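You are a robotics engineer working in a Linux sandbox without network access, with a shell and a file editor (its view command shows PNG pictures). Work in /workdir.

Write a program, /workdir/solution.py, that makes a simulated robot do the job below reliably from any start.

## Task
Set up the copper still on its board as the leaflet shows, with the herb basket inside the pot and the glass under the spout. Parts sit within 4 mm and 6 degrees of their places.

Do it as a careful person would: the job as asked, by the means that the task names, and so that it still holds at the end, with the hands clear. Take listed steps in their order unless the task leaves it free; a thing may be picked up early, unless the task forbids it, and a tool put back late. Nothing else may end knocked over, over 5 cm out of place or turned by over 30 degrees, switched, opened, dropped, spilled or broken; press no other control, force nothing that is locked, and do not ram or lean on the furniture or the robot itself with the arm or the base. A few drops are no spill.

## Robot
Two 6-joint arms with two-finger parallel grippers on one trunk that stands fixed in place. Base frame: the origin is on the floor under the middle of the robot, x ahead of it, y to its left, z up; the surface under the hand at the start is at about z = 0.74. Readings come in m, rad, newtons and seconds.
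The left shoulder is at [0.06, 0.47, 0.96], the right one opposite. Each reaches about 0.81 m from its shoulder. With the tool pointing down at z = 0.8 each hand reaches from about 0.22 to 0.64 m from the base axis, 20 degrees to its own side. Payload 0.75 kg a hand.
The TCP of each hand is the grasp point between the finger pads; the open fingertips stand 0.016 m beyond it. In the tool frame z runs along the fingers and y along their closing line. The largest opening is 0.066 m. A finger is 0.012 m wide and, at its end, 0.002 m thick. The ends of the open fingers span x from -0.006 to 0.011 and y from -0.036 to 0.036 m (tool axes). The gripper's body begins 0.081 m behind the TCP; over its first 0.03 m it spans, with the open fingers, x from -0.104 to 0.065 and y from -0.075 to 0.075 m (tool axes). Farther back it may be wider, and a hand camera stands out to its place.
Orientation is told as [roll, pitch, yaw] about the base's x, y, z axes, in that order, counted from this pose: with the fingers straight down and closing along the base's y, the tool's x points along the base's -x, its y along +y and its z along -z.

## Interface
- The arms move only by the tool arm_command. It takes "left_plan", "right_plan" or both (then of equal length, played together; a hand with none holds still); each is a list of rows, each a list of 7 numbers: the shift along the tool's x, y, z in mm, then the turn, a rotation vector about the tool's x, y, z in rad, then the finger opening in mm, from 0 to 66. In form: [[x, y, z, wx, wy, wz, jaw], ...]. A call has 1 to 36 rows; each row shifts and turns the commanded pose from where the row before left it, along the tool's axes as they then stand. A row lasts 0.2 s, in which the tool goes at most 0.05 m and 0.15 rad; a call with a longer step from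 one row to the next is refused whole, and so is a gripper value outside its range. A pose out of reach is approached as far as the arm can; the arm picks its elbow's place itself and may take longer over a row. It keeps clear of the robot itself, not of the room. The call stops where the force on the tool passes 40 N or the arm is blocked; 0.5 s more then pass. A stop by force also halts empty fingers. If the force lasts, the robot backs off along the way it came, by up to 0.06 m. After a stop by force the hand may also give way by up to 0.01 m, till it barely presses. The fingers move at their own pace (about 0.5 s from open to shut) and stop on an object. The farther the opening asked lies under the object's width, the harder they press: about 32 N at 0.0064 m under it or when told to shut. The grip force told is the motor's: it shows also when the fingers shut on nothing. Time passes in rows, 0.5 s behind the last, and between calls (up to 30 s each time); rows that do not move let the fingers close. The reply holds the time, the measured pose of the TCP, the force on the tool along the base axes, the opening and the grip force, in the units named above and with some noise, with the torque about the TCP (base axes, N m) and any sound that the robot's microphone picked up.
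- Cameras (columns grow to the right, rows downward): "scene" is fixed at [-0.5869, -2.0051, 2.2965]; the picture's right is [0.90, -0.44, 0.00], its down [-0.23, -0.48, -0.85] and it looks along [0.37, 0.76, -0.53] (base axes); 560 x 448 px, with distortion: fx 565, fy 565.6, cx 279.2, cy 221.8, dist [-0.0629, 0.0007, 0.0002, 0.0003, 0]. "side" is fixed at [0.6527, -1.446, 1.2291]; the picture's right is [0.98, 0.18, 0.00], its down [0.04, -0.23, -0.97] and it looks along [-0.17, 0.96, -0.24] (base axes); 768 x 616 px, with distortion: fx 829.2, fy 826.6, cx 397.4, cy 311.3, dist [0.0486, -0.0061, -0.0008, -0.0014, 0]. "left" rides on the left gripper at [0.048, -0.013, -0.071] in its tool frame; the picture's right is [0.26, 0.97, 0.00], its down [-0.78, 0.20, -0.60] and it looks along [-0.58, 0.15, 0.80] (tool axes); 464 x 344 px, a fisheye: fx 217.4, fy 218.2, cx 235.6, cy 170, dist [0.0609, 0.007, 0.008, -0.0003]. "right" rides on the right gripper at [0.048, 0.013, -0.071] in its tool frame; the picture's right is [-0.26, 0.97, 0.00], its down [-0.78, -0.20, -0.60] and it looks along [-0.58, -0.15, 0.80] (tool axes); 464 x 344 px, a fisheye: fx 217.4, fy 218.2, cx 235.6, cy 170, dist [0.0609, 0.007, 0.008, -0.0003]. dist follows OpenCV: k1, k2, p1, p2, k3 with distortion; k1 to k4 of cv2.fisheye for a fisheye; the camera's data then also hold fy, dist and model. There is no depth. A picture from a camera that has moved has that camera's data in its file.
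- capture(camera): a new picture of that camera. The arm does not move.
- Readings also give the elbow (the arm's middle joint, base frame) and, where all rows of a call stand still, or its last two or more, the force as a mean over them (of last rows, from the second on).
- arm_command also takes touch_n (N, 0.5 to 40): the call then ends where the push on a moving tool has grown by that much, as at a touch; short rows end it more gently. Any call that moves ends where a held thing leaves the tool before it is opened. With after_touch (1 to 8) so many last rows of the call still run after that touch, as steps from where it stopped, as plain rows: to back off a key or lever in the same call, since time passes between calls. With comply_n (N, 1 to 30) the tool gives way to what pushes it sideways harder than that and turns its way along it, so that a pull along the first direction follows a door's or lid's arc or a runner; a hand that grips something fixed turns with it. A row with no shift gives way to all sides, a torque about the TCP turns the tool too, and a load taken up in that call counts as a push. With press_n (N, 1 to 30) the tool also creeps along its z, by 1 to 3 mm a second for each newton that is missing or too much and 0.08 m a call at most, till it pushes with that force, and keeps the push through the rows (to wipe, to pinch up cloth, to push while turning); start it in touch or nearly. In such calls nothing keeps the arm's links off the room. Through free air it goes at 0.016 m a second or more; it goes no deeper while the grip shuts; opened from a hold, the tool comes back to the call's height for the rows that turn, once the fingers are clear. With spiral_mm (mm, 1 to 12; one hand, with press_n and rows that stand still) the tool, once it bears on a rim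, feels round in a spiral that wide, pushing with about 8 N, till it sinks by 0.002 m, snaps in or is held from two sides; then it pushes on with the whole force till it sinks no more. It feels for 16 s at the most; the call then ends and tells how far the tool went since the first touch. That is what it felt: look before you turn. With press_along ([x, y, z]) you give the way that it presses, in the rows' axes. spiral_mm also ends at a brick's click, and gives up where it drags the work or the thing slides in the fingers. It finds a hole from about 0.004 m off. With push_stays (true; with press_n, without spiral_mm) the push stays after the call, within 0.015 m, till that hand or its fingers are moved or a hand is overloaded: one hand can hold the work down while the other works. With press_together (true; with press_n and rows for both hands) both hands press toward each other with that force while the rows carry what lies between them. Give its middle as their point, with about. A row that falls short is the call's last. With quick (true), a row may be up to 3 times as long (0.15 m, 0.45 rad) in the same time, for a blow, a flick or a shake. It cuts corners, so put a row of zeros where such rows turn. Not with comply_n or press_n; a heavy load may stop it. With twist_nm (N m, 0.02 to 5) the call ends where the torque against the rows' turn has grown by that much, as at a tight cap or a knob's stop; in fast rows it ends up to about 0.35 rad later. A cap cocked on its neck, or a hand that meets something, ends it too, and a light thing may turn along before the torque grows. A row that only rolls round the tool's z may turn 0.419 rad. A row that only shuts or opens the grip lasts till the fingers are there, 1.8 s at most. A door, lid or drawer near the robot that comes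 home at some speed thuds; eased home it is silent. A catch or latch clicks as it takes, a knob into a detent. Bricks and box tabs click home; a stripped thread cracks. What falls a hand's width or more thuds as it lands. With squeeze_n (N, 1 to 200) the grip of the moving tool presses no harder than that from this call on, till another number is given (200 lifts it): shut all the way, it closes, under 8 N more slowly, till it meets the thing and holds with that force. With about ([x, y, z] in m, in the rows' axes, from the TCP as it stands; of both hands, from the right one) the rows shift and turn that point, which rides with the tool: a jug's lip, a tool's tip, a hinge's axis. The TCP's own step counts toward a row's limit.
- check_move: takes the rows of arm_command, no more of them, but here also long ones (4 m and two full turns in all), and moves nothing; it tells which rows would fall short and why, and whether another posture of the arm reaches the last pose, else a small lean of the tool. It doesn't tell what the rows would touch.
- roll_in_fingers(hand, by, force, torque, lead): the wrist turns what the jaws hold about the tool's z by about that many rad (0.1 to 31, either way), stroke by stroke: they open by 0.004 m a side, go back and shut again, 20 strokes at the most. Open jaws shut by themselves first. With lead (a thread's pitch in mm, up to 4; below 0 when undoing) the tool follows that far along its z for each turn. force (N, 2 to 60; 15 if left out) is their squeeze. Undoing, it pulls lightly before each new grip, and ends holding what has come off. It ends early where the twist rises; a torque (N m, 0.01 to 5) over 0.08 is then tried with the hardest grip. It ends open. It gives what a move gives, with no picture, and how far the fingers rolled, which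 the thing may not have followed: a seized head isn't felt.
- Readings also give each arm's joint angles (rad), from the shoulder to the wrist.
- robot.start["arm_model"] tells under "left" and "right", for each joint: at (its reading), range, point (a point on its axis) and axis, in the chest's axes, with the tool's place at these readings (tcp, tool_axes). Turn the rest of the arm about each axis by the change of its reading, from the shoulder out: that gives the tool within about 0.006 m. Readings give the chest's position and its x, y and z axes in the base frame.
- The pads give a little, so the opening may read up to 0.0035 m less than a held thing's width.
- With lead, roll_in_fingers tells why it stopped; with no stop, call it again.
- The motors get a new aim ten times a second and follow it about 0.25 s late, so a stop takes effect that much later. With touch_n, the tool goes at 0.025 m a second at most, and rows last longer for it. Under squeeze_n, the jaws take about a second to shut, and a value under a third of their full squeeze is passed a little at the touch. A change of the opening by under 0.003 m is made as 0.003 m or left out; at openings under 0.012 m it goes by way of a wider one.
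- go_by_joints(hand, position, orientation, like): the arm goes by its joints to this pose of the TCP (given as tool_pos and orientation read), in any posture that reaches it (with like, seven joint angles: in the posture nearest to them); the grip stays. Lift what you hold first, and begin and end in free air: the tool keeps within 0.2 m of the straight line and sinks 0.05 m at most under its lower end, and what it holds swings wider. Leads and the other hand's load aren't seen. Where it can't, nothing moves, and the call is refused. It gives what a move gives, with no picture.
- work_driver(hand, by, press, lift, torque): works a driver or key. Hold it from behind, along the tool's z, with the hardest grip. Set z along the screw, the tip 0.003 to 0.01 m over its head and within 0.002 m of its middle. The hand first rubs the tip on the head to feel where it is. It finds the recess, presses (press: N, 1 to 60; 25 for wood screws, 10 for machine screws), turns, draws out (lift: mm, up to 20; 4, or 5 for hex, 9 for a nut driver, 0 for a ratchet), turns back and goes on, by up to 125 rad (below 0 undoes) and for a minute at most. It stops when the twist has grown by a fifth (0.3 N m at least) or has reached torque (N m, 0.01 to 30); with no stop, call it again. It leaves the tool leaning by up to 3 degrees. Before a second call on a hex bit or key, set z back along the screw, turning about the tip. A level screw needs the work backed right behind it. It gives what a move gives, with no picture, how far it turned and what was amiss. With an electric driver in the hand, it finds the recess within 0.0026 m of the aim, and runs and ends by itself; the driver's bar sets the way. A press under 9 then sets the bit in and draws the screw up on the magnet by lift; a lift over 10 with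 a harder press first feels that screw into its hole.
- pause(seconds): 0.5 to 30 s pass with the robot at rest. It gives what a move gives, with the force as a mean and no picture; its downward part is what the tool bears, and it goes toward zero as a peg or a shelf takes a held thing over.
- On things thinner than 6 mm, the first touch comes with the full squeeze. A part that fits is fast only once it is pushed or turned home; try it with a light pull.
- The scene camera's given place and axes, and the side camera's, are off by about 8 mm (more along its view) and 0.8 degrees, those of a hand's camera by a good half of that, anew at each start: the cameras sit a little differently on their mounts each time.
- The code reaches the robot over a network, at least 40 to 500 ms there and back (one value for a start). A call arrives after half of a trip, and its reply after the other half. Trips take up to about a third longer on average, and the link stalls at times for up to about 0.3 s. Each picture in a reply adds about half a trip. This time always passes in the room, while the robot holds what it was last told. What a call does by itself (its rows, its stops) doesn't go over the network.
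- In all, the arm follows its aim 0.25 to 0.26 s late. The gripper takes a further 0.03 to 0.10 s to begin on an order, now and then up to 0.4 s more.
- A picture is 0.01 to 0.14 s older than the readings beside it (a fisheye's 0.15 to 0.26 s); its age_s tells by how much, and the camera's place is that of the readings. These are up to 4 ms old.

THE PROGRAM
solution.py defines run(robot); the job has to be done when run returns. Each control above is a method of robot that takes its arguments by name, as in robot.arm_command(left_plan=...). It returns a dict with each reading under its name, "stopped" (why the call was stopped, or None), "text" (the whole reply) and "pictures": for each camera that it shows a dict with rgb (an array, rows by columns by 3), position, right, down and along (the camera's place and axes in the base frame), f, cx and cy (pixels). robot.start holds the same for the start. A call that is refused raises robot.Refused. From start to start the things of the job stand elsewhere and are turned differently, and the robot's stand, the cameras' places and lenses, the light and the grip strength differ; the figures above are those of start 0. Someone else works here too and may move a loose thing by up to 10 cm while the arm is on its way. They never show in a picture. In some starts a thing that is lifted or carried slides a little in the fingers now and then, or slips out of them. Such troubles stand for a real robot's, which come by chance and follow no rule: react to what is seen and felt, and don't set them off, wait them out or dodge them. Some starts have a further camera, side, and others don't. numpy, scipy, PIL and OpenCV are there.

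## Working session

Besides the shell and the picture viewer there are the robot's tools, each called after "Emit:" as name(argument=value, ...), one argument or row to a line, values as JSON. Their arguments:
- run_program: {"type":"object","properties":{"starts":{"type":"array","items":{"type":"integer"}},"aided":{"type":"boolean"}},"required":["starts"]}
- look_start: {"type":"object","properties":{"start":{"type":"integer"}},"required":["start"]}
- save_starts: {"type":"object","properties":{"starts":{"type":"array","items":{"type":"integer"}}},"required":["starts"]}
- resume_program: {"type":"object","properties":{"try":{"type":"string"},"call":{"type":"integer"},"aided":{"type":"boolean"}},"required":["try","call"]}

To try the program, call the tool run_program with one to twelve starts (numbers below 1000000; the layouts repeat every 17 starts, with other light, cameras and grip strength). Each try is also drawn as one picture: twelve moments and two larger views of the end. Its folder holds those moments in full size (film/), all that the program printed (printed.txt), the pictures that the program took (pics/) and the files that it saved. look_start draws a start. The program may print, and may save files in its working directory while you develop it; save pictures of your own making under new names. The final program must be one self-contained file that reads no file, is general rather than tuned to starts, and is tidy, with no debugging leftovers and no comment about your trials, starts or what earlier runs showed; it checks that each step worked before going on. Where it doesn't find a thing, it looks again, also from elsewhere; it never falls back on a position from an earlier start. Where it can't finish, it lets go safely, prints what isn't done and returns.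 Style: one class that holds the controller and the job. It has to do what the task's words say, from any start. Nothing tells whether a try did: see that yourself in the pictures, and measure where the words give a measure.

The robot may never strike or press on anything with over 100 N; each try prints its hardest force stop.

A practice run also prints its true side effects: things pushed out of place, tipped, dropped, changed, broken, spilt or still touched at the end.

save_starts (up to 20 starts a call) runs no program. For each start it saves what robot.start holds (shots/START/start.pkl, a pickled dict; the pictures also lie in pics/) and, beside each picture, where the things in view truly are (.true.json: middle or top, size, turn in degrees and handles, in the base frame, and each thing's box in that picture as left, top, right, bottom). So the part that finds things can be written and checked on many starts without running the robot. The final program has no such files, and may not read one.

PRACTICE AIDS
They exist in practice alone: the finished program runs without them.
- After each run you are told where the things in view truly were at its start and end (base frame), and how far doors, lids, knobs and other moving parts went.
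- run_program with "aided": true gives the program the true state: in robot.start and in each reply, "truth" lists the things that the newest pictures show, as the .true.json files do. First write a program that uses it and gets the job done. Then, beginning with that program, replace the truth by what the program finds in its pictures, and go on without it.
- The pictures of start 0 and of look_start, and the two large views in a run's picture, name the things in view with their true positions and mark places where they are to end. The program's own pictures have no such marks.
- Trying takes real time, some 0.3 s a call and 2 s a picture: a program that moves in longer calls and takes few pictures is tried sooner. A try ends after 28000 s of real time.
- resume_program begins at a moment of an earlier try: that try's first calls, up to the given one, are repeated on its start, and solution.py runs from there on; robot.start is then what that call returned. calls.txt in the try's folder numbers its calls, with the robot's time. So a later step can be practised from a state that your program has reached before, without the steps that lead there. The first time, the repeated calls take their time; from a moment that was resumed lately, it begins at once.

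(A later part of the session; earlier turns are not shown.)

```bash
cd /workdir; cat src/3_arm.py src/5_grasps.py
```

```text
# ---------------------------------------------------------------- the arms

HANDS = ("left", "right")
OTHER = {"left": "right", "right": "left"}
SIDE = {"left": 1, "right": -1}
SHOULDER = {hand: np.array([0.06, 0.47 * SIDE[hand], 0.96]) for hand in HANDS}
SENSE = {"left": np.array([-1, 1, 1, -1, 1, -1]), "right": np.ones(6)}
UPPER_ARM, FOREARM, WRIST = np.array([0.06, 0, 0.3]), 0.3, 0.2
CROOK = np.arctan2(UPPER_ARM[0], UPPER_ARM[2])
JOINT_LOW = np.array([-3.054, -1.815, 0.035, -3.054, -1.833, -3.054])
JOINT_HIGH = np.array([3.054, 1.222, 3.107, 3.054, 2.199, 3.054])
FINGERS_DOWN = np.diag([-1.0, 1, -1])
OPEN = 0.066


def aimed(azimuth, tilt):
    """Tool axes: fingers down, then tilted toward the azimuth; they close level."""
    return rotation([0, 0, azimuth]) @ rotation([0, -tilt, 0]) @ FINGERS_DOWN


def linkage(hand, joints):
    """The tool frame and, for each joint, its axis and a point on it."""
    q = joints * SENSE[hand]
    waist = rotation([0, 0, q[0]])
    elbow = SHOULDER[hand] + waist @ rotation([0, q[1], 0]) @ UPPER_ARM
    forearm = waist @ rotation([0, q[1] + q[2], 0])
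    wrist = elbow + FOREARM * forearm[:, 2]
    rolled = forearm @ rotation([0, 0, q[3]])
    axes = rolled @ rotation([0, q[4], 0]) @ rotation([0, 0, q[5]])
    return SimpleNamespace(
        tool=frame(wrist + WRIST * axes[:, 2], axes), elbow=elbow, wrist=wrist,
        axes=np.array([UP, waist[:, 1], waist[:, 1], forearm[:, 2], rolled[:, 1], axes[:, 2]]) * SENSE[hand][:, None],
        points=np.array([SHOULDER[hand], SHOULDER[hand], elbow, wrist, wrist, wrist]))


def joints_for(hand, tools):
    """The joint angles for tool frames, elbow up; an unreachable frame gives a straight arm."""
    wrist = tools[..., :3, 3] - WRIST * tools[..., :3, 2] - SHOULDER[hand]
    x, y, z = np.moveaxis(wrist, -1, 0)
    upper = np.linalg.norm(UPPER_ARM)
    bend = np.arccos(np.clip((x * x + y * y + z * z - upper ** 2 - FOREARM ** 2) / (2 * upper * FOREARM), -1, 1))
    waist = np.arctan2(y, x)
    pitch = np.arctan2(np.hypot(x, y), z) - np.arctan2(FOREARM * np.sin(bend), upper + FOREARM * np.cos(bend))
    cw, sw, cp, sp = np.cos(waist), np.sin(waist), np.cos(pitch + bend), np.sin(pitch + bend)
    forearm = np.stack([np.stack(row, -1) for row in
                        [(cw * cp, sw * cp, -sp), (-sw, cw, 0 * cw), (cw * sp, sw * sp, cp)]], -2)
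    rest = forearm @ tools[..., :3, :3]
    return SENSE[hand] * np.stack([
        waist, pitch - CROOK, bend + CROOK, np.arctan2(rest[..., 1, 2], rest[..., 0, 2]),
        np.arccos(np.clip(rest[..., 2, 2], -1, 1)), np.arctan2(rest[..., 2, 1], -rest[..., 2, 0])], -1)


def strain(joints, spare=0.0):
    """How awkward postures are: infinite at the limits, and near a straight elbow or wrist."""
    bend, wrist = joints[..., 2] - CROOK, joints[..., 4]
    room = np.minimum(joints - JOINT_LOW, JOINT_HIGH - joints).min(-1)
    cost = (6 * np.maximum(1.0 - bend, 0) ** 2 + 8 * np.maximum(0.55 - wrist, 0) ** 2
            + 4 * np.maximum(0.5 - room, 0) ** 2 + 0.03 * np.abs(joints[..., 3]) + 0.02 * np.abs(joints[..., 5]))
    return np.where((bend > 0.36 + spare) & (wrist > 0.2 + spare) & (room > 0.04 + spare), cost, np.inf)


def torques_of(chain, centre, mass):
    arms = centre - chain.points
    return 9.8 * mass * (chain.axes[:, 1] * arms[:, 0] - chain.axes[:, 0] * arms[:, 1])


def weight_torques(hand, chain):
    """What the weight of the links asks of each joint, in N m."""
    return (torques_of(chain, (SHOULDER[hand] + chain.elbow) / 2, 0.8) * (np.arange(6) < 2)
            + torques_of(chain, (chain.elbow + chain.wrist) / 2, 0.8) * (np.arange(6) < 3)
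            + torques_of(chain, apply(chain.tool, np.array([-0.01, 0, -0.12])), 0.7))


def servo_lag(weight, load):
    """How far a joint's aim has to lead it: the middle of its band of friction, and half that band's width."""
    middle = -np.array([0, 2, 2, 0, 1, 0]) - [0, 3.4, 3, 0, 0, 0] * weight - [0, 3.8, 4.4, 100, 27, 96] * load
    band = np.array([2.3, 7.5, 6.5, 2.5, 3, 1]) + [0, 1.85, 0, 0, 0, 0] * np.abs(weight + load)
    return middle / 1000, band / 1000


# The finger on the tool's +y side; y counts from the opening at the fingertips.
FINGER_PIECES = [
    [(-2, 0, 16), (8, 0, 16), (-2, 2, 16), (8, 2, 16), (19, 5.5, -38), (19, 25.7, -38),
     (-27, 7, -54), (-27, 14, -54), (-12, 26, -54), (19, 31, -54)],
    [(x, y, z) for x, z in [(19.5, -38), (24, -45), (26, -52), (24, -58), (0, -58)] for y in (6.5, 31)],
    [(x, y, z) for x in (-28, 20) for y in (7, 34) for z in (-54, -90)],
]
FINGER_EDGES = [  # two ends and the way out of the finger
    [(-1.8, 0, 16), (-26.9, 7, -53), (-1, -1, 0)],
    [(-2, 0, 16), (7.9, 0.1, 16), (0, -1, 1)],
    [(8, 2.1, 16), (18.6, 25.7, -37.9), (1, 1, 0.5)],
    [(9.7, 6.4, -43.6), (4.6, 3.5, -17), (-1, -1, 0)],
]


def finger(side):
    mirror = np.array([1, side, 1])
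    model = shape(*[convex(np.array(piece) * mirror) for piece in FINGER_PIECES])
    model.hulls = [np.concatenate([crease[0] for crease in s.creases]) for s in model.solids]
    return model


def finger_edges(width):
    """The straight edges of both fingers, by which a hand's camera finds its own place."""
    creases = [straight_crease(*(np.array([a, b]) * MM + [0, width / 2, 0]) * [1, side, 1],
                               np.array(out) * [1, side, 1], 1.5 * MM)
               for a, b, out in FINGER_EDGES for side in (1, -1)]
    model = shape(solid([], creases, None, np.zeros(3), np.zeros(3)))
    model.solids = ()
    return model


FINGER = {side: finger(side) for side in (1, -1)}
PALM_PIECES = [  # the rail, the wrist, the camera on its bracket, and the fisheye
    [(x, y, z) for x in (-32, 28) for y in (-75, 75) for z in (-100, -81)],
    [(x, y, z) for x in (-32, 28) for y in (-30, 30) for z in (-215, -100)],
    [(x, y, z) for x, z in [(-30, -112), (-30, -146), (-100, -100), (-112, -128), (-75, -146)] for y in (-23, 23)],
    [(x, y, z) for x, z in [(66, -79), (56, -66), (28, -80), (28, -90), (50, -89)] for y in (-24, 24)],
]
PALM = shape(*map(convex, PALM_PIECES))
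PALM_CORNERS = np.concatenate(PALM_PIECES) * MM
FINGER_CORNERS = np.concatenate(FINGER_PIECES) * MM


def hand_pieces(tool, width):
    """The shapes of a hand, each with its frame."""
    return [(PALM, tool)] + [(FINGER[side], tool @ frame([0, side * width / 2, 0])) for side in (1, -1)]


FINGER_DISTANCE = distance_table(FINGER[1], 1.5 * MM)
PALM_DISTANCE = distance_table(PALM, 2 * MM)


def hand_room(tool, width, points):
    """The least distance of points from a hand."""
    local = apply(inverse(tool), points)
    local = local[((local > PALM.low - 0.03) & (local < [0.095, 0.105, 0.045])).all(1)]
    if not len(local):
        return 0.03
    beside = np.c_[local[:, 0], np.abs(local[:, 1]) - width / 2, local[:, 2]]
    return min(PALM_DISTANCE(local).min(), FINGER_DISTANCE(beside).min())


def finger_corners(width):
    corners = FINGER_CORNERS + [0, width / 2, 0]
    return np.r_[corners, corners * [1, -1, 1]]


# ---------------------------------------------------------------- grasps and viewpoints

PAD = np.array([3, 0, 9]) * MM  # where in the tool frame a part is gripped
BACK_OFF = 0.05
HOVER = 0.018
STOPOVER_COST = 2.0
TABLE_EDGE = 0.22
AZIMUTHS = np.arange(0, 360, 7.5) * DEG
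TILTS = np.arange(-15, 91, 7.5) * DEG


def grasp_at(point, axes):
    return frame(np.array(point) * MM, axes) @ frame(-PAD)


def upright_grasps(height, width, cost=0.0, round_part=True):
    """Grasps on an upright cylinder. Those of one kind are the same grasp if the part is turned."""
    return [(grasp_at((0, 0, height), aimed(azimuth, tilt)), width, (height, tilt, round_part or azimuth), cost)
            for azimuth in AZIMUTHS for tilt in TILTS]


def ring_grasps(radius, height, width):
    """Grasps across the wall of a ring that stands on three legs."""
    return [(grasp_at((radius * np.cos(angle), radius * np.sin(angle), height), aimed(angle + side * np.pi / 2, tilt)),
             width, (tilt, side, i % (len(AZIMUTHS) // 3)), 0.5 * tilt ** 2)
            for i, angle in enumerate(AZIMUTHS) for side in (1, -1) for tilt in TILTS]


def bar_grasps(point, slope, width, cost):
    """Grasps on a bar that runs along x and rises by `slope` degrees."""
    bar, grasps = np.array([np.cos(slope * DEG), 0, np.sin(slope * DEG)]), []
    for azimuth in AZIMUTHS[::2]:
        for tilt in TILTS[TILTS > 0]:
            along = aimed(azimuth, tilt)[:, 2]
            for side in (1, -1):
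                closing = side * unit(np.cross(along, bar))
                if abs(along @ bar) < 0.93:
                    grasps.append((grasp_at(point, np.c_[np.cross(closing, along), closing, along]), width,
                                   (tilt, azimuth, side, point[0]), cost + 0.4 * (along @ bar) ** 2))
    return grasps


def part(name, grasps, mass, centre, support, seat, entry, leads=((0, 0, 0),), play=8):
    """A part goes `entry` deep into its seat, its `leads` first. Each finger stands `play` off before it shuts."""
    frames, widths, kinds, costs = zip(*grasps)
    index = {kind: i for i, kind in enumerate(dict.fromkeys(kinds))}
    widths = np.array(widths) * MM
    return SimpleNamespace(
        name=name, frames=np.array(frames), width=widths, opening=np.minimum(widths + 2 * play * MM, OPEN),
        kind=np.array([index[kind] for kind in kinds]), cost=np.array(costs, float), checked=False, mass=mass,
        centre=np.array(centre) * MM, support=support, seat=np.array(seat) * MM, entry=entry * MM,
        leads=np.array(leads) * MM)


PARTS = {entry.name: entry for entry in [  # in the order of the leaflet
    part("burner", upright_grasps(20, 47.8) + upright_grasps(24, 47.8, 0.5),
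         0.08, (0, 0, 15), "board", (*POT_AT, 18), 6, play=6),
    part("trivet", ring_grasps(46, 60.5, 8),
         0.12, (0, 0, 52), "board", (*POT_AT, 18), 8, [(*leg, 0) for leg in LEGS]),
    part("pot", upright_grasps(93, 53), 0.25, (0, 0, 42), "trivet", (0, 0, 58), 8),
    part("basket", upright_grasps(57, 14), 0.03, (0, 0, 25), "pot", (0, 0, 66), 38),
    part("head", upright_grasps(92, 21), 0.12, (0, 0, 42), "pot", (0, 0, 92), 13.5),
    part("glass", upright_grasps(46, 41.3) + upright_grasps(54, 42.3, 0.4),
         0.04, (0, 0, 24), "board", (*GLASS_AT, 18), 6, play=6),
    part("cooler", upright_grasps(90, 17.8, round_part=False),
         0.25, (0, -2, 35), "board", (*COOLER_AT, 100), 16, [(0, 20, 0), (0, -20, 0)]),
    part("pipe", bar_grasps((52, 0, 116.8), -7, 13.2, 0) + bar_grasps((28, 0, 116), 10, 13.9, 0.7)
         + bar_grasps((85, 0, 107.1), -22, 12.3, 0.7),
         0.07, (55, 0, 92), "head", (0, 0, 12), 17, [(0, 0, 74.5), (PIPE_SPAN, 0, 0)]),
    part("thermometer", upright_grasps(40, 34), 0.02, (0, 0, 36), "pipe", (0, 0, 103), 33, play=6),
]}


def backed(tool, distance=BACK_OFF):
    return tool @ frame(-UP * distance)


def same_turns(name):
    """The turns about its upright that leave a part as it is."""
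    return [spin(angle) for angle in (np.arange(0, 6.28, PERIOD[name]) if name in PERIOD else AZIMUTHS)]


def best_of_kind(name, costs):
    """For each grasp, the least cost among those of its kind."""
    kinds = PARTS[name].kind
    least = np.full(kinds.max() + 1, np.inf)
    np.minimum.at(least, kinds, costs)
    return least[kinds]


def graspable(name):
    """A part's grasps, with those ruled out in which the hand would meet the part itself."""
    grasps, cloud = PARTS[name], SHAPES[name].cloud
    if not grasps.checked:
        for i, tool in enumerate(grasps.frames):
            way_in = [hand_room(backed(tool, back), grasps.opening[i], cloud) for back in (0, 0.012, 0.025)]
            if hand_room(tool, grasps.width[i] + 4 * MM, cloud) < 0 or min(way_in) < 2 * MM:
                grasps.cost[i] = np.inf
        grasps.checked = True
    return grasps


def free_air(points, fence=0.70):
    """The least distance of points from the table, the robot's platform and the leaflet's stand."""
    x, y, z = points.T
    leaflet = np.maximum(0.87 * (fence + 0.55 * (z - TABLE) - x), np.abs(y) - 0.42)
    return min(z.min() - TABLE, np.maximum(x - 0.22, z - 0.91).min(), leaflet.min(), 0.84 - x.max())


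def arm_cloud(hand, tool, width, step=3):
    """Points on the surface of a whole arm."""
    chain = linkage(hand, joints_for(hand, tool))
    links = np.r_[np.linspace(SHOULDER[hand], chain.elbow, 12), np.linspace(chain.elbow, chain.wrist, 16)]
    around = unit(np.delete(np.indices((3, 3, 3)).reshape(3, -1).T - 1.0, 13, 0)) * 0.04
    return np.concatenate([(links[:, None] + around).reshape(-1, 3)]
                          + [apply(pose, model.cloud[::step]) for model, pose in hand_pieces(tool, width)])


def room(hand, tool, width, scene, load=None):
    """The least distance of a hand, its forearm and its load (a shape and its pose in the hand) from all else."""
    least = min(hand_room(tool, width, scene), free_air(apply(tool, finger_corners(width)), 0.8),
                free_air(apply(tool, PALM_CORNERS)))
    high = scene[scene[:, 2] > 0.9]
    if len(high):
        chain = linkage(hand, joints_for(hand, tool))
        along = chain.wrist - chain.elbow
        nearest = chain.elbow + np.outer(np.clip((high - chain.elbow) @ along / FOREARM ** 2, 0, 1.05), along)
        least = min(least, np.linalg.norm(high - nearest, axis=1).min() - 0.04)
    if load:
        model, pose = load[0], tool @ load[1]
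        local = apply(inverse(pose), scene)
        local = local[((local > model.low - 0.03) & (local < model.high + 0.03)).all(1)]
        least = min(least, distance_to(model, local).min(initial=0.03), free_air(apply(pose, model.cloud[::4]), 0.8))
    return least


def viewpoints(mount, target, distances):
    """Tool frames from which the camera has a target over the fingers, and the ways in which it then looks."""
    axes = np.array([aimed(azimuth, tilt) for azimuth in AZIMUTHS[::2] for tilt in TILTS[2::2]])
    rays = [mount[:3, :3] @ unit(np.array([side, up, 1])) for side, up in ((-0.5, -0.62), (0, -0.4), (0.5, -0.62))]
    axes, ways = np.tile(axes, (len(rays), 1, 1)), np.concatenate([axes @ ray for ray in rays])
    tools = np.tile(np.eye(4), (len(distances), len(axes), 1, 1))
    tools[..., :3, :3] = axes
    tools[..., :3, 3] = target - np.multiply.outer(distances, ways) - axes @ mount[:3, 3]
    return tools.reshape(-1, 4, 4), np.tile(ways, (len(distances), 1)), np.repeat(distances, len(axes))
```

```bash
cd /workdir; cat src/4_vision.py src/6a_belief.py
```

```text
# ---------------------------------------------------------------- pictures

def project(lens, points):
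    """Fisheye pixels of points given in the camera's frame."""
    radius = np.hypot(points[..., 0], points[..., 1]) + 1e-12
    angle = np.arctan2(radius, points[..., 2])
    a2, (k1, k2, k3, k4) = angle * angle, (float(k) for k in lens["dist"])
    scale = angle * (1 + a2 * (k1 + a2 * (k2 + a2 * (k3 + a2 * k4)))) / radius
    return np.stack([lens["f"] * scale * points[..., 0] + lens["cx"],
                     lens["fy"] * scale * points[..., 1] + lens["cy"]], -1)


def camera_frame(picture):
    axes = np.transpose([picture["right"], picture["down"], picture["along"]])
    return frame(picture["position"], Rotation.from_matrix(axes).as_matrix())


def sample(image, pixels, how=cv2.INTER_LINEAR):
    return cv2.remap(image, pixels.astype(np.float32), None, how)


def make_view(picture):
    image = picture["rgb"].astype(np.float32)
    rows, columns = np.indices(image.shape[:2])
    lit = np.hypot(columns - picture["cx"], rows - picture["cy"]) < 1.17 * picture["f"]
    lit[:2], lit[-2:], lit[:, :2], lit[:, -2:] = False, False, False, False
    return SimpleNamespace(lens=picture, image=image, usable=lit.astype(np.uint8), edges={})


def mask_fingers(view, mount, width):
    hidden = np.zeros_like(view.usable)
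    for model, pose in hand_pieces(inverse(mount), width)[1:]:
        for hull in model.hulls:
            pixels = np.round(project(view.lens, apply(pose, hull))).astype(np.int32)
            cv2.fillConvexPoly(hidden, cv2.convexHull(pixels), 1)
    view.usable = view.usable & (1 - cv2.dilate(hidden, np.ones((5, 5))))
    view.edges = {}


def in_view(view, points):
    """Which points, given in the camera's frame, fall on usable pixels."""
    if not len(points):
        return np.zeros(0, bool)
    return sample(view.usable, project(view.lens, points)[None], cv2.INTER_NEAREST)[0] > 0


def visible_edges(view, model, pose, others, spacing=3.0):
    """Unhidden edge points of a shape at `pose` in the camera's frame, and their normals."""
    eye = inverse(pose)[:3, 3]
    points, normals, outward = contour(model, eye)
    keep = np.flatnonzero(in_view(view, apply(pose, points)))
    lifted = points + 0.45 * MM * outward + 0.3 * MM * normals + 1.2 * MM * unit(eye - points)
    keep = keep[~blocked(model, eye, lifted[keep])]
    cells = (project(view.lens, apply(pose, points[keep])) / spacing).astype(int) @ [1, 4096]
    keep = keep[np.unique(cells, return_index=True)[1]]
    for other, other_pose, margin in others:
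        step = inverse(other_pose) @ pose
        keep = keep[~blocked(other, apply(step, eye), apply(step, lifted[keep]), margin)]
    return points[keep], normals[keep]


def edge_strength(view, blur):
    """How near each pixel lies to an edge, from 0 to 1, for eight directions of its normal."""
    if blur not in view.edges:
        smooth = cv2.GaussianBlur(view.image, None, 0.7)
        dx, dy = (cv2.Sobel(smooth, cv2.CV_32F, 1 - k, k, scale=1 / 8) for k in (0, 1))
        xx, xy, yy = (dx * dx).sum(2), (dx * dy).sum(2), (dy * dy).sum(2)
        size, angle = np.sqrt(xx + yy), np.arctan2(2 * xy, xx - yy) / 2
        pixels = np.dstack(np.indices(size.shape)[::-1])
        step = np.dstack([np.cos(angle), np.sin(angle)])
        crest = (size >= sample(size, pixels + step)) & (size >= sample(size, pixels - step)) & (view.usable > 0)
        layers = []
        for k in range(8):
            along = crest & (np.abs(wrapped(angle - k * np.pi / 8, np.pi)) < 0.33)
            near = [cv2.distanceTransform((~(along & (size > level))).astype(np.uint8), cv2.DIST_L2, 3)
                    for level in (5, 12)]
            layers.append(np.minimum(near, 1e3))
        for width in (1.3, 3.0):
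            view.edges[width] = np.exp(-0.5 * (np.array(layers) / width) ** 2).mean(1)
    return view.edges[blur]


def edge_scores(view, pose, points, normals, twists, blur):
    """The mean edge strength under a contour, for each of many twists of its pose."""
    turns = pose[:3, :3] @ Rotation.from_rotvec(twists[:, 3:]).as_matrix()
    moved = (points @ turns.transpose(0, 2, 1) + apply(pose, twists[:, None, :3])).astype(np.float32)
    across = project(view.lens, apply(pose, points + MM * normals)) - project(view.lens, apply(pose, points))
    layer = np.round(np.arctan2(across[:, 1], across[:, 0]) / (np.pi / 8)).astype(int) % 8
    pixels = np.clip(np.round(project(view.lens, moved)).astype(int), 0, np.array(view.usable.shape[::-1]) - 1)
    return edge_strength(view, blur)[layer, pixels[..., 1], pixels[..., 0]].mean(1)


def resolution(view, pose, points):
    """Pixels per metre at each point; up close, no finer than the shapes are true."""
    return np.minimum(view.lens["f"] / np.linalg.norm(apply(pose, points), axis=1), 1.6 / MM)


def edge_candidates(view, pose, points, normals, reach):
    """For each contour point, the offsets in pixels and the weights of the picture's edges across it."""
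    middle = apply(pose, points)
    across = normals @ pose[:3, :3].T / resolution(view, pose, points)[:, None]
    along = np.cross(unit(middle), across)
    steps = np.arange(-reach - 1, reach + 1.01, 0.5)
    line = middle[:, None] + steps[:, None] * across[:, None]
    pixels = [project(view.lens, line + s * along[:, None]) for s in (-1, 0, 1)]
    colours = sum(sample(view.image, p, cv2.INTER_CUBIC) for p in pixels) / 3
    slope = np.linalg.norm(colours[:, 2:] - colours[:, :-2], axis=-1)
    before, peak, after = slope[:, :-2], slope[:, 1:-1], slope[:, 2:]
    offsets = steps[2:-2] + 0.25 * (before - after) / np.minimum(before - 2 * peak + after, -1e-6)
    usable = sample(view.usable, pixels[1], cv2.INTER_NEAREST)[:, 2:-2] > 0
    peak = np.where((peak > before) & (peak >= after) & usable, peak, 0)
    best = np.argsort(-peak, 1)[:, :3]
    peak = np.take_along_axis(peak, best, 1)
    weights = np.minimum(peak / 16, 1) ** 2 * np.sqrt(peak / (peak[:, :1] + 1e-6))
    return np.take_along_axis(offsets, best, 1), weights


def pixel_slopes(view, pose, points, normals):
    """How far each contour point moves across its edge, in pixels, for a twist of the pose."""
    return resolution(view, pose, points)[:, None] * np.c_[normals, np.cross(points, normals)]


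def coarse_twist(view, pose, points, normals, prior, doubt):
    """Searches the twists that the prior allows for the one that lays the contour on edges."""
    random = np.random.default_rng(0)
    pick = random.permutation(len(points))[:140]
    root = np.linalg.cholesky(prior)
    draws = random.normal(size=(int(np.clip(60 * doubt ** 1.5, 200, 3000)), 6)) * 1.3
    draws[0] = 0
    scatter = min(0.5, 3 / doubt)
    for blur in (3.0, 3.0, 3.0, 1.3, 1.3):
        scores = edge_scores(view, pose, points[pick], normals[pick], draws @ root.T, blur)
        best = draws[np.argsort(0.002 * (draws ** 2).sum(1) - scores)[:12]]
        draws = np.r_[best, np.repeat(best, 25, 0) + scatter * random.normal(size=(300, 6))]
        scatter *= 0.7
    return root @ best[0]


def fit_shape(view, model, pose, prior, others=()):
    """Fits a shape's pose in the camera's frame to the picture's edges, given a covariance for it."""
    points, normals = visible_edges(view, model, pose, others)
    if len(points) < 14:
        return None
    slopes = pixel_slopes(view, pose, points, normals)
    doubt = np.sqrt(((slopes @ prior) * slopes).sum(1).mean())
    start, stiffness = pose, np.linalg.inv(prior)
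    stages = [(3, (1.3, 0.9, 0.7, 0.7))]
    if doubt > 1.5:
        pose = pose @ nudge(coarse_twist(view, pose, points, normals, prior, doubt))
        stages = [(6, (3, 2.2, 1.6))] * (2 if doubt > 8 else 1) + stages
    for reach, widths in stages:
        if pose is not start:
            points, normals = visible_edges(view, model, pose, others)
            if len(points) < 14:
                return None
        offsets, weights = edge_candidates(view, pose, points, normals, reach)
        # A seventh unknown lets the whole outline swell, as blur and glare make it do.
        slopes = np.c_[pixel_slopes(view, pose, points, normals), np.ones(len(points))]
        step, so_far = np.zeros(7), gap(start, pose)
        for width in widths:
            match = weights * np.exp(-0.5 * ((offsets - (slopes @ step)[:, None]) / width) ** 2)
            trust = match.sum(1) / (match.sum(1) + 0.15)
            target = (match * offsets).sum(1) / (match.sum(1) + 1e-9)
            weighted = slopes.T * trust / (0.4 + width) ** 2
            information = weighted @ slopes + np.diag([0, 0, 0, 0, 0, 0, 16])
            step = np.linalg.solve(information + block_diag(stiffness, 0),
                                   weighted @ target - np.r_[stiffness @ so_far, 0])
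        pose = pose @ nudge(step[:6])
    total = gap(start, pose)
    return SimpleNamespace(
        pose=pose, count=len(points), support=np.minimum(match.sum(1), 1).mean(), pull=stiffness @ total,
        surprise=np.sqrt(total @ stiffness @ total), doubt=doubt,
        information=information[:6, :6] - np.outer(information[6, :6], information[6, :6]) / information[6, 6])


# Colours against the table's: log(red / green), log(green / blue), log(brightness), and their deviations.
COLOURS = {
    "dark wood": [(0.27, 0.19, -0.5), (0.08, 0.1, 0.3)],
    "pale wood": [(0.16, 0.27, 0.0), (0.06, 0.08, 0.25)],
    "copper": [(0.52, 0.42, -0.55), (0.17, 0.15, 0.6)],
    "brass": [(0.18, 0.65, -0.42), (0.09, 0.22, 0.5)],
    "iron": [(0.02, 0.0, -1.0), (0.08, 0.08, 0.35)],
    "green": [(-0.27, 0.09, -0.33), (0.13, 0.1, 0.3)],
    "white": [(-0.05, -0.08, 0.38), (0.07, 0.08, 0.15)],
}
CELL = 4 * MM


def colour_features(view):
    """The picture's colours against those of the bare table, or None if it shows too little table."""
    smooth = np.log(cv2.GaussianBlur(view.image, None, 0.8) + 8)
    table = np.mgrid[0.28:0.72:0.01, -0.6:0.6:0.01, TABLE:1:1].reshape(3, -1).T
    table = apply(inverse(view.camera), table)
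    table = table[in_view(view, table)]
    if len(table) < 100:
        return None
    colours = sample(smooth, project(view.lens, table)[None])[0]
    tint = np.ptp(colours, axis=1)
    red, green, blue = np.moveaxis(smooth - np.median(colours[tint < np.percentile(tint, 60)], 0), -1, 0)
    return np.dstack([red - green, green - blue, (red + green + blue) / 3])


def colour_volumes(views, colours, low, high):
    """For each colour, how much the views show it along their rays through each cell over the table."""
    size = np.ceil((high - low) / CELL).astype(int)
    cells = (np.indices(size).reshape(3, -1).T * CELL + low).astype(np.float32)
    sums = {colour: np.zeros(size, np.float32) for colour in colours}
    weights = np.full(size, 0.1, np.float32)
    for view in views:
        features = colour_features(view)
        if features is None:
            continue
        local = apply(inverse(view.camera).astype(np.float32), cells).reshape(size[0], -1, 3)
        pixels = project(view.lens, local)
        weight = (sample(view.usable, pixels, cv2.INTER_NEAREST) / (0.4 + 8 * (local ** 2).sum(-1))).reshape(size)
        weights += weight
        for colour in colours:
            mean, deviation = np.float32(COLOURS[colour])
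            likeness = np.exp(-0.25 * (((features - mean) / deviation) ** 4).sum(-1) ** 0.7).astype(np.float32)
            sums[colour] += weight * sample(likeness, pixels).reshape(size)
    return {colour: total / weights for colour, total in sums.items()}


def likely_places(model, stances, volume, low, count):
    """The poses at which a shape is best filled by a colour and not surrounded by it."""
    random = np.random.default_rng(0)
    around = random.uniform(model.low - 0.014, model.high + 0.014, (3000, 3))
    around = around[np.abs(distance_to(model, around) - 0.011) < 0.003][:150]
    inside = random.uniform(model.low, model.high, (40000, 3))
    inside = inside[distance_to(model, inside) < 0][:150]
    pad = int(np.linalg.norm(np.maximum(model.high, -model.low)) / CELL) + 6
    layers = np.ascontiguousarray(np.pad(volume, [(pad, pad), (pad, pad), (0, 0)]).transpose(2, 0, 1))
    rows, columns, levels = volume.shape
    scores = np.zeros((len(stances), rows, columns), np.float32)
    for score, stance in zip(scores, stances):
        for points, sign in ((inside, 1), (around, -1)):
            cells = np.round((apply(stance, points) - UP * low[2]) / CELL).astype(int)
            cells = cells[(cells[:, 2] >= 0) & (cells[:, 2] < levels)]
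            for i, j, k in cells:
                score += sign / len(cells) * layers[k, pad + i:pad + i + rows, pad + j:pad + j + columns]
    places = []
    while len(places) < count and scores.max() > 0.03:
        best, i, j = np.unravel_index(scores.argmax(), scores.shape)
        places.append((scores[best, i, j], frame([low[0] + i * CELL, low[1] + j * CELL, 0]) @ stances[best]))
        alike = [np.linalg.norm(gap(stances[best], stance)[3:]) < 0.4 for stance in stances]
        scores[alike, max(i - 5, 0):i + 6, max(j - 5, 0):j + 6] = 0
    return places


# ---------------------------------------------------------------- the job

# Expected errors of an arm: its base, joint zeros, joint sag per N m, joint play, flange,
# a wander that changes with the posture, and the camera's mount.
ARM_ERRORS = block_diag(spread(12, 0.5), np.diag((np.array([1.5, 2.5, 2, 2.5, 3.5, 2.5]) * DEG) ** 2),
                        np.diag((np.array([0.01, 0.4, 0.4, 1.5, 2, 1]) * DEG) ** 2),
                        np.diag((np.array([0.01, 0.01, 0.01, 0.3, 0.3, 0.3]) * DEG) ** 2),
                        spread(1.5, 0.3), spread(0.7, 0.2), spread(5, 0.5))
PICTURE_ERROR = spread(0.15, 0.1)
SEEN = 0.55  # the share of a part's outline that a picture has to bear out
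SEEN_BY = {"thermometer": 0.45}
PARK = {hand: frame([0.3, 0.44 * SIDE[hand], 1.1], aimed(-0.15 * SIDE[hand], 0.3)) for hand in HANDS}
# The left hand's places for a first look round: x, y, z, azimuth and tilt. The first ones face the table's middle.
SURVEY = [(0.47, 0.17, 0.99, -85, 25), (0.39, 0.1, 0.99, -45, 22), (0.36, 0.02, 0.99, -10, 28),
          (0.37, 0.2, 0.97, -15, 3), (0.42, 0.27, 0.97, 55, 15), (0.39, 0.42, 0.97, 10, 5), (0.54, 0.2, 0.97, -5, 25),
          (0.57, 0.43, 0.97, 0, 18), (0.56, 0.38, 0.97, -115, 12), (0.38, 0.4, 0.97, -90, 15)]


class Failure(Exception):
    """A step cannot go on as planned."""


class Lost(Failure):
    """A part is not where it was thought to be."""

    def __init__(self, name):
        super().__init__(f"the {name} is not where it was")
        self.name = name


class StillBuilder:
    """Controls both arms and builds the still."""

    def __init__(self, robot):
        self.robot = robot
        self.reading = robot.start
        self.slot = {hand: 42 * i + np.arange(42) for i, hand in enumerate(HANDS)}
        self.slot.update({name: 84 + 6 * i + np.arange(6) for i, name in enumerate(SHAPES)})
        self.anchor = {}  # poses of the known parts: in the room, or in the tool frame while held
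        self.held_by = {}
        self.clarity = {}
        self.last_seen = {}
        self.joints = {hand: self.read_joints(hand) for hand in HANDS}
        self.width = {hand: self.reading[hand + "_grip_width"] for hand in HANDS}
        self.jaw = dict.fromkeys(HANDS, OPEN)
        self.command = {hand: self.read_pose(hand) for hand in HANDS}
        self.lag = {hand: np.zeros((2, 6)) for hand in HANDS}
        self.rated_mount = {hand: inverse(self.read_pose(hand)) @ camera_frame(self.reading["pictures"][hand])
                            for hand in HANDS}
        self.forget()

    # ------------------------------------------------------------ what is known

    def forget(self):
        self.state = np.zeros(84 + 6 * len(SHAPES))
        self.doubt = block_diag(ARM_ERRORS, ARM_ERRORS, np.zeros((6 * len(SHAPES),) * 2))

    def read_pose(self, hand):
        axes = Rotation.from_euler("xyz", self.reading[hand + "_orientation"]).as_matrix() @ FINGERS_DOWN
        return frame(self.reading[hand + "_tool_pos"], axes)

    def read_joints(self, hand):
        return joints_for(hand, self.read_pose(hand))

    def arm_errors(self, hand):
        return self.state[self.slot[hand]].reshape(7, 6)

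    def load_of(self, hand):
        return next((name for name, holder in self.held_by.items() if holder == hand), None)

    def load_torques(self, hand, chain):
        name = self.load_of(hand)
        if name is None:
            return np.zeros(6)
        return torques_of(chain, apply(chain.tool @ self.anchor[name], PARTS[name].centre), PARTS[name].mass)

    def joint_slack(self, hand, joints):
        """What the arm's weight adds to its joints, and the two terms that it is made of."""
        _, _, sag, play, *_ = self.arm_errors(hand)
        chain = linkage(hand, joints)
        torque = weight_torques(hand, chain) + self.load_torques(hand, chain)
        side = np.tanh(torque / 0.04)
        return sag * torque + play * side, torque, side

    def arm_base(self, hand):
        return frame(SHOULDER[hand]) @ nudge(self.arm_errors(hand)[0]) @ frame(-SHOULDER[hand])

    def tool_slopes(self, hand, joints=None):
        """The true tool frame, and its twist for a change of the state."""
        joints = self.joints[hand] if joints is None else joints
        _, zero, _, _, flange, wander, _ = self.arm_errors(hand)
        slack, torque, side = self.joint_slack(hand, joints + zero)
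        chain = linkage(hand, joints + zero + slack)
        axes = chain.tool[:3, :3]
        by_joint = np.c_[np.cross(chain.axes, chain.tool[:3, 3] - chain.points) @ axes, chain.axes @ axes].T
        slopes = np.zeros((6, len(self.state)))
        slopes[:, self.slot[hand][:36]] = np.c_[carried(frame(-SHOULDER[hand]) @ chain.tool), by_joint,
                                                by_joint * torque, by_joint * side, np.eye(6), np.eye(6)]
        return self.arm_base(hand) @ chain.tool @ nudge(flange + wander), slopes

    def tool(self, hand, joints=None):
        return self.tool_slopes(hand, joints)[0]

    def mount(self, hand):
        return self.rated_mount[hand] @ nudge(self.arm_errors(hand)[6])

    def camera_slopes(self, hand):
        tool, slopes = self.tool_slopes(hand)
        slopes = carried(self.mount(hand)) @ slopes
        slopes[:, self.slot[hand][36:]] = np.eye(6)
        return tool @ self.mount(hand), slopes

    def own_pose(self, name):
        return self.anchor[name] @ nudge(self.state[self.slot[name]])

    def part_slopes(self, name):
        pose, slopes = self.own_pose(name), np.zeros((6, len(self.state)))
        if name in self.held_by:
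            tool, slopes = self.tool_slopes(self.held_by[name])
            pose, slopes = tool @ pose, carried(pose) @ slopes
        slopes[:, self.slot[name]] = np.eye(6)
        return pose, slopes

    def pose(self, name):
        return self.part_slopes(name)[0]

    def seen_from(self, hand, name):
        """A part's pose in a camera's frame, and its twist for a change of the state."""
        camera, camera_slopes = self.camera_slopes(hand)
        pose, slopes = self.part_slopes(name)
        pose = inverse(camera) @ pose
        return pose, slopes - carried(pose) @ camera_slopes

    def fingers_from(self, hand):
        pose, slopes = inverse(self.mount(hand)), np.zeros((6, len(self.state)))
        slopes[:, self.slot[hand][36:]] = -carried(pose)
        return pose, slopes

    def believe(self, name, pose, covariance, hand=None):
        """Starts a part's estimate anew, in the room or in a hand."""
        slot = self.slot[name]
        self.anchor[name], self.state[slot] = pose, 0
        self.doubt[slot], self.doubt[:, slot] = 0, 0
        self.doubt[np.ix_(slot, slot)] = covariance
        self.held_by.pop(name, None)
        if hand:
            self.held_by[name] = hand

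    def loosen(self, name, covariance):
        self.doubt[np.ix_(self.slot[name], self.slot[name])] += covariance

    def moved_to(self, hand, joints):
        """Notes new joint readings; the arm's wander renews with the way it has gone."""
        kept = np.exp(-np.linalg.norm(joints - self.joints[hand]) / 0.6)
        slot = self.slot[hand][30:36]
        self.state[slot] *= kept
        self.doubt[slot] *= kept
        self.doubt[:, slot] *= kept
        self.doubt[np.ix_(slot, slot)] += (1 - kept ** 2) * ARM_ERRORS[30:36, 30:36]
        self.joints[hand] = joints

    def absorb(self, fit, predict):
        """Iterated Kalman update with a fit; `predict` gives the fitted pose and its slopes from the state."""
        before = self.state.copy()
        for _ in range(3 if fit.doubt > 5 else 1):
            pose, slopes = predict()
            shared = self.doubt @ slopes.T
            gain = shared @ np.linalg.inv(np.eye(6) + fit.information @ (slopes @ shared + PICTURE_ERROR))
            miss = gap(pose, fit.pose) + slopes @ (self.state - before)
            self.state = before + gain @ (fit.information @ miss + fit.pull)
        self.doubt = self.doubt - gain @ fit.information @ shared.T
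        self.doubt = (self.doubt + self.doubt.T) / 2

    def screens(self, hand, without=()):
        """Everything that may hide a part from a hand's camera, in that camera's frame."""
        back = inverse(self.camera_slopes(hand)[0])
        other = OTHER[hand]
        return ([(SHAPES[name], back @ self.pose(name), 0.3 * MM) for name in self.anchor if name not in without]
                + [(model, back @ pose, 2 * MM) for model, pose in hand_pieces(self.tool(other), self.width[other])])

    def study_fingers(self, hand, view):
        pose, slopes = self.fingers_from(hand)
        fit = fit_shape(view, finger_edges(self.width[hand]), pose, slopes @ self.doubt @ slopes.T + PICTURE_ERROR)
        if fit and fit.support > SEEN:
            self.absorb(fit, lambda: self.fingers_from(hand))

    def study(self, hand, view, names=None):
        """Fits the known parts to a picture, the largest first, and tells for each that is in view how it went."""
        def apparent_size(name):
            middle = apply(self.seen_from(hand, name)[0], (SHAPES[name].low + SHAPES[name].high) / 2)
            return np.linalg.norm(SHAPES[name].high - SHAPES[name].low) / np.linalg.norm(middle)

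        sizes = {name: apparent_size(name) for name in self.anchor if names is None or name in names}
        fits = {}
        for name in sorted((name for name in sizes if sizes[name] > 0.16), key=lambda name: -sizes[name]):
            pose, slopes = self.seen_from(hand, name)
            if in_view(view, apply(pose, SHAPES[name].cloud)).mean() < 0.08:
                continue
            fit = fit_shape(view, SHAPES[name], pose, slopes @ self.doubt @ slopes.T + PICTURE_ERROR,
                            self.screens(hand, [name]))
            if fit and fit.count >= 20:
                fit.good = fit.support > SEEN_BY.get(name, SEEN) and fit.surprise < 9
                if fit.good:
                    self.absorb(fit, lambda: self.seen_from(hand, name))
                fits[name] = fit
        return fits

    def picture(self, hand):
        """Takes a picture; the view keeps the posture in which it was taken."""
        picture = self.robot.capture(camera=hand)["pictures"][hand]
        self.moved_to(hand, joints_for(hand, camera_frame(picture) @ inverse(self.rated_mount[hand])))
        view = make_view(picture)
        view.hand, view.joints = hand, dict(self.joints)
        return view

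    def look(self, hand, names=None):
        view = self.picture(hand)
        mask_fingers(view, self.mount(hand), self.width[hand])
        view.fits = self.study(hand, view, names)
        view.camera = self.camera_slopes(hand)[0]
        return view
```

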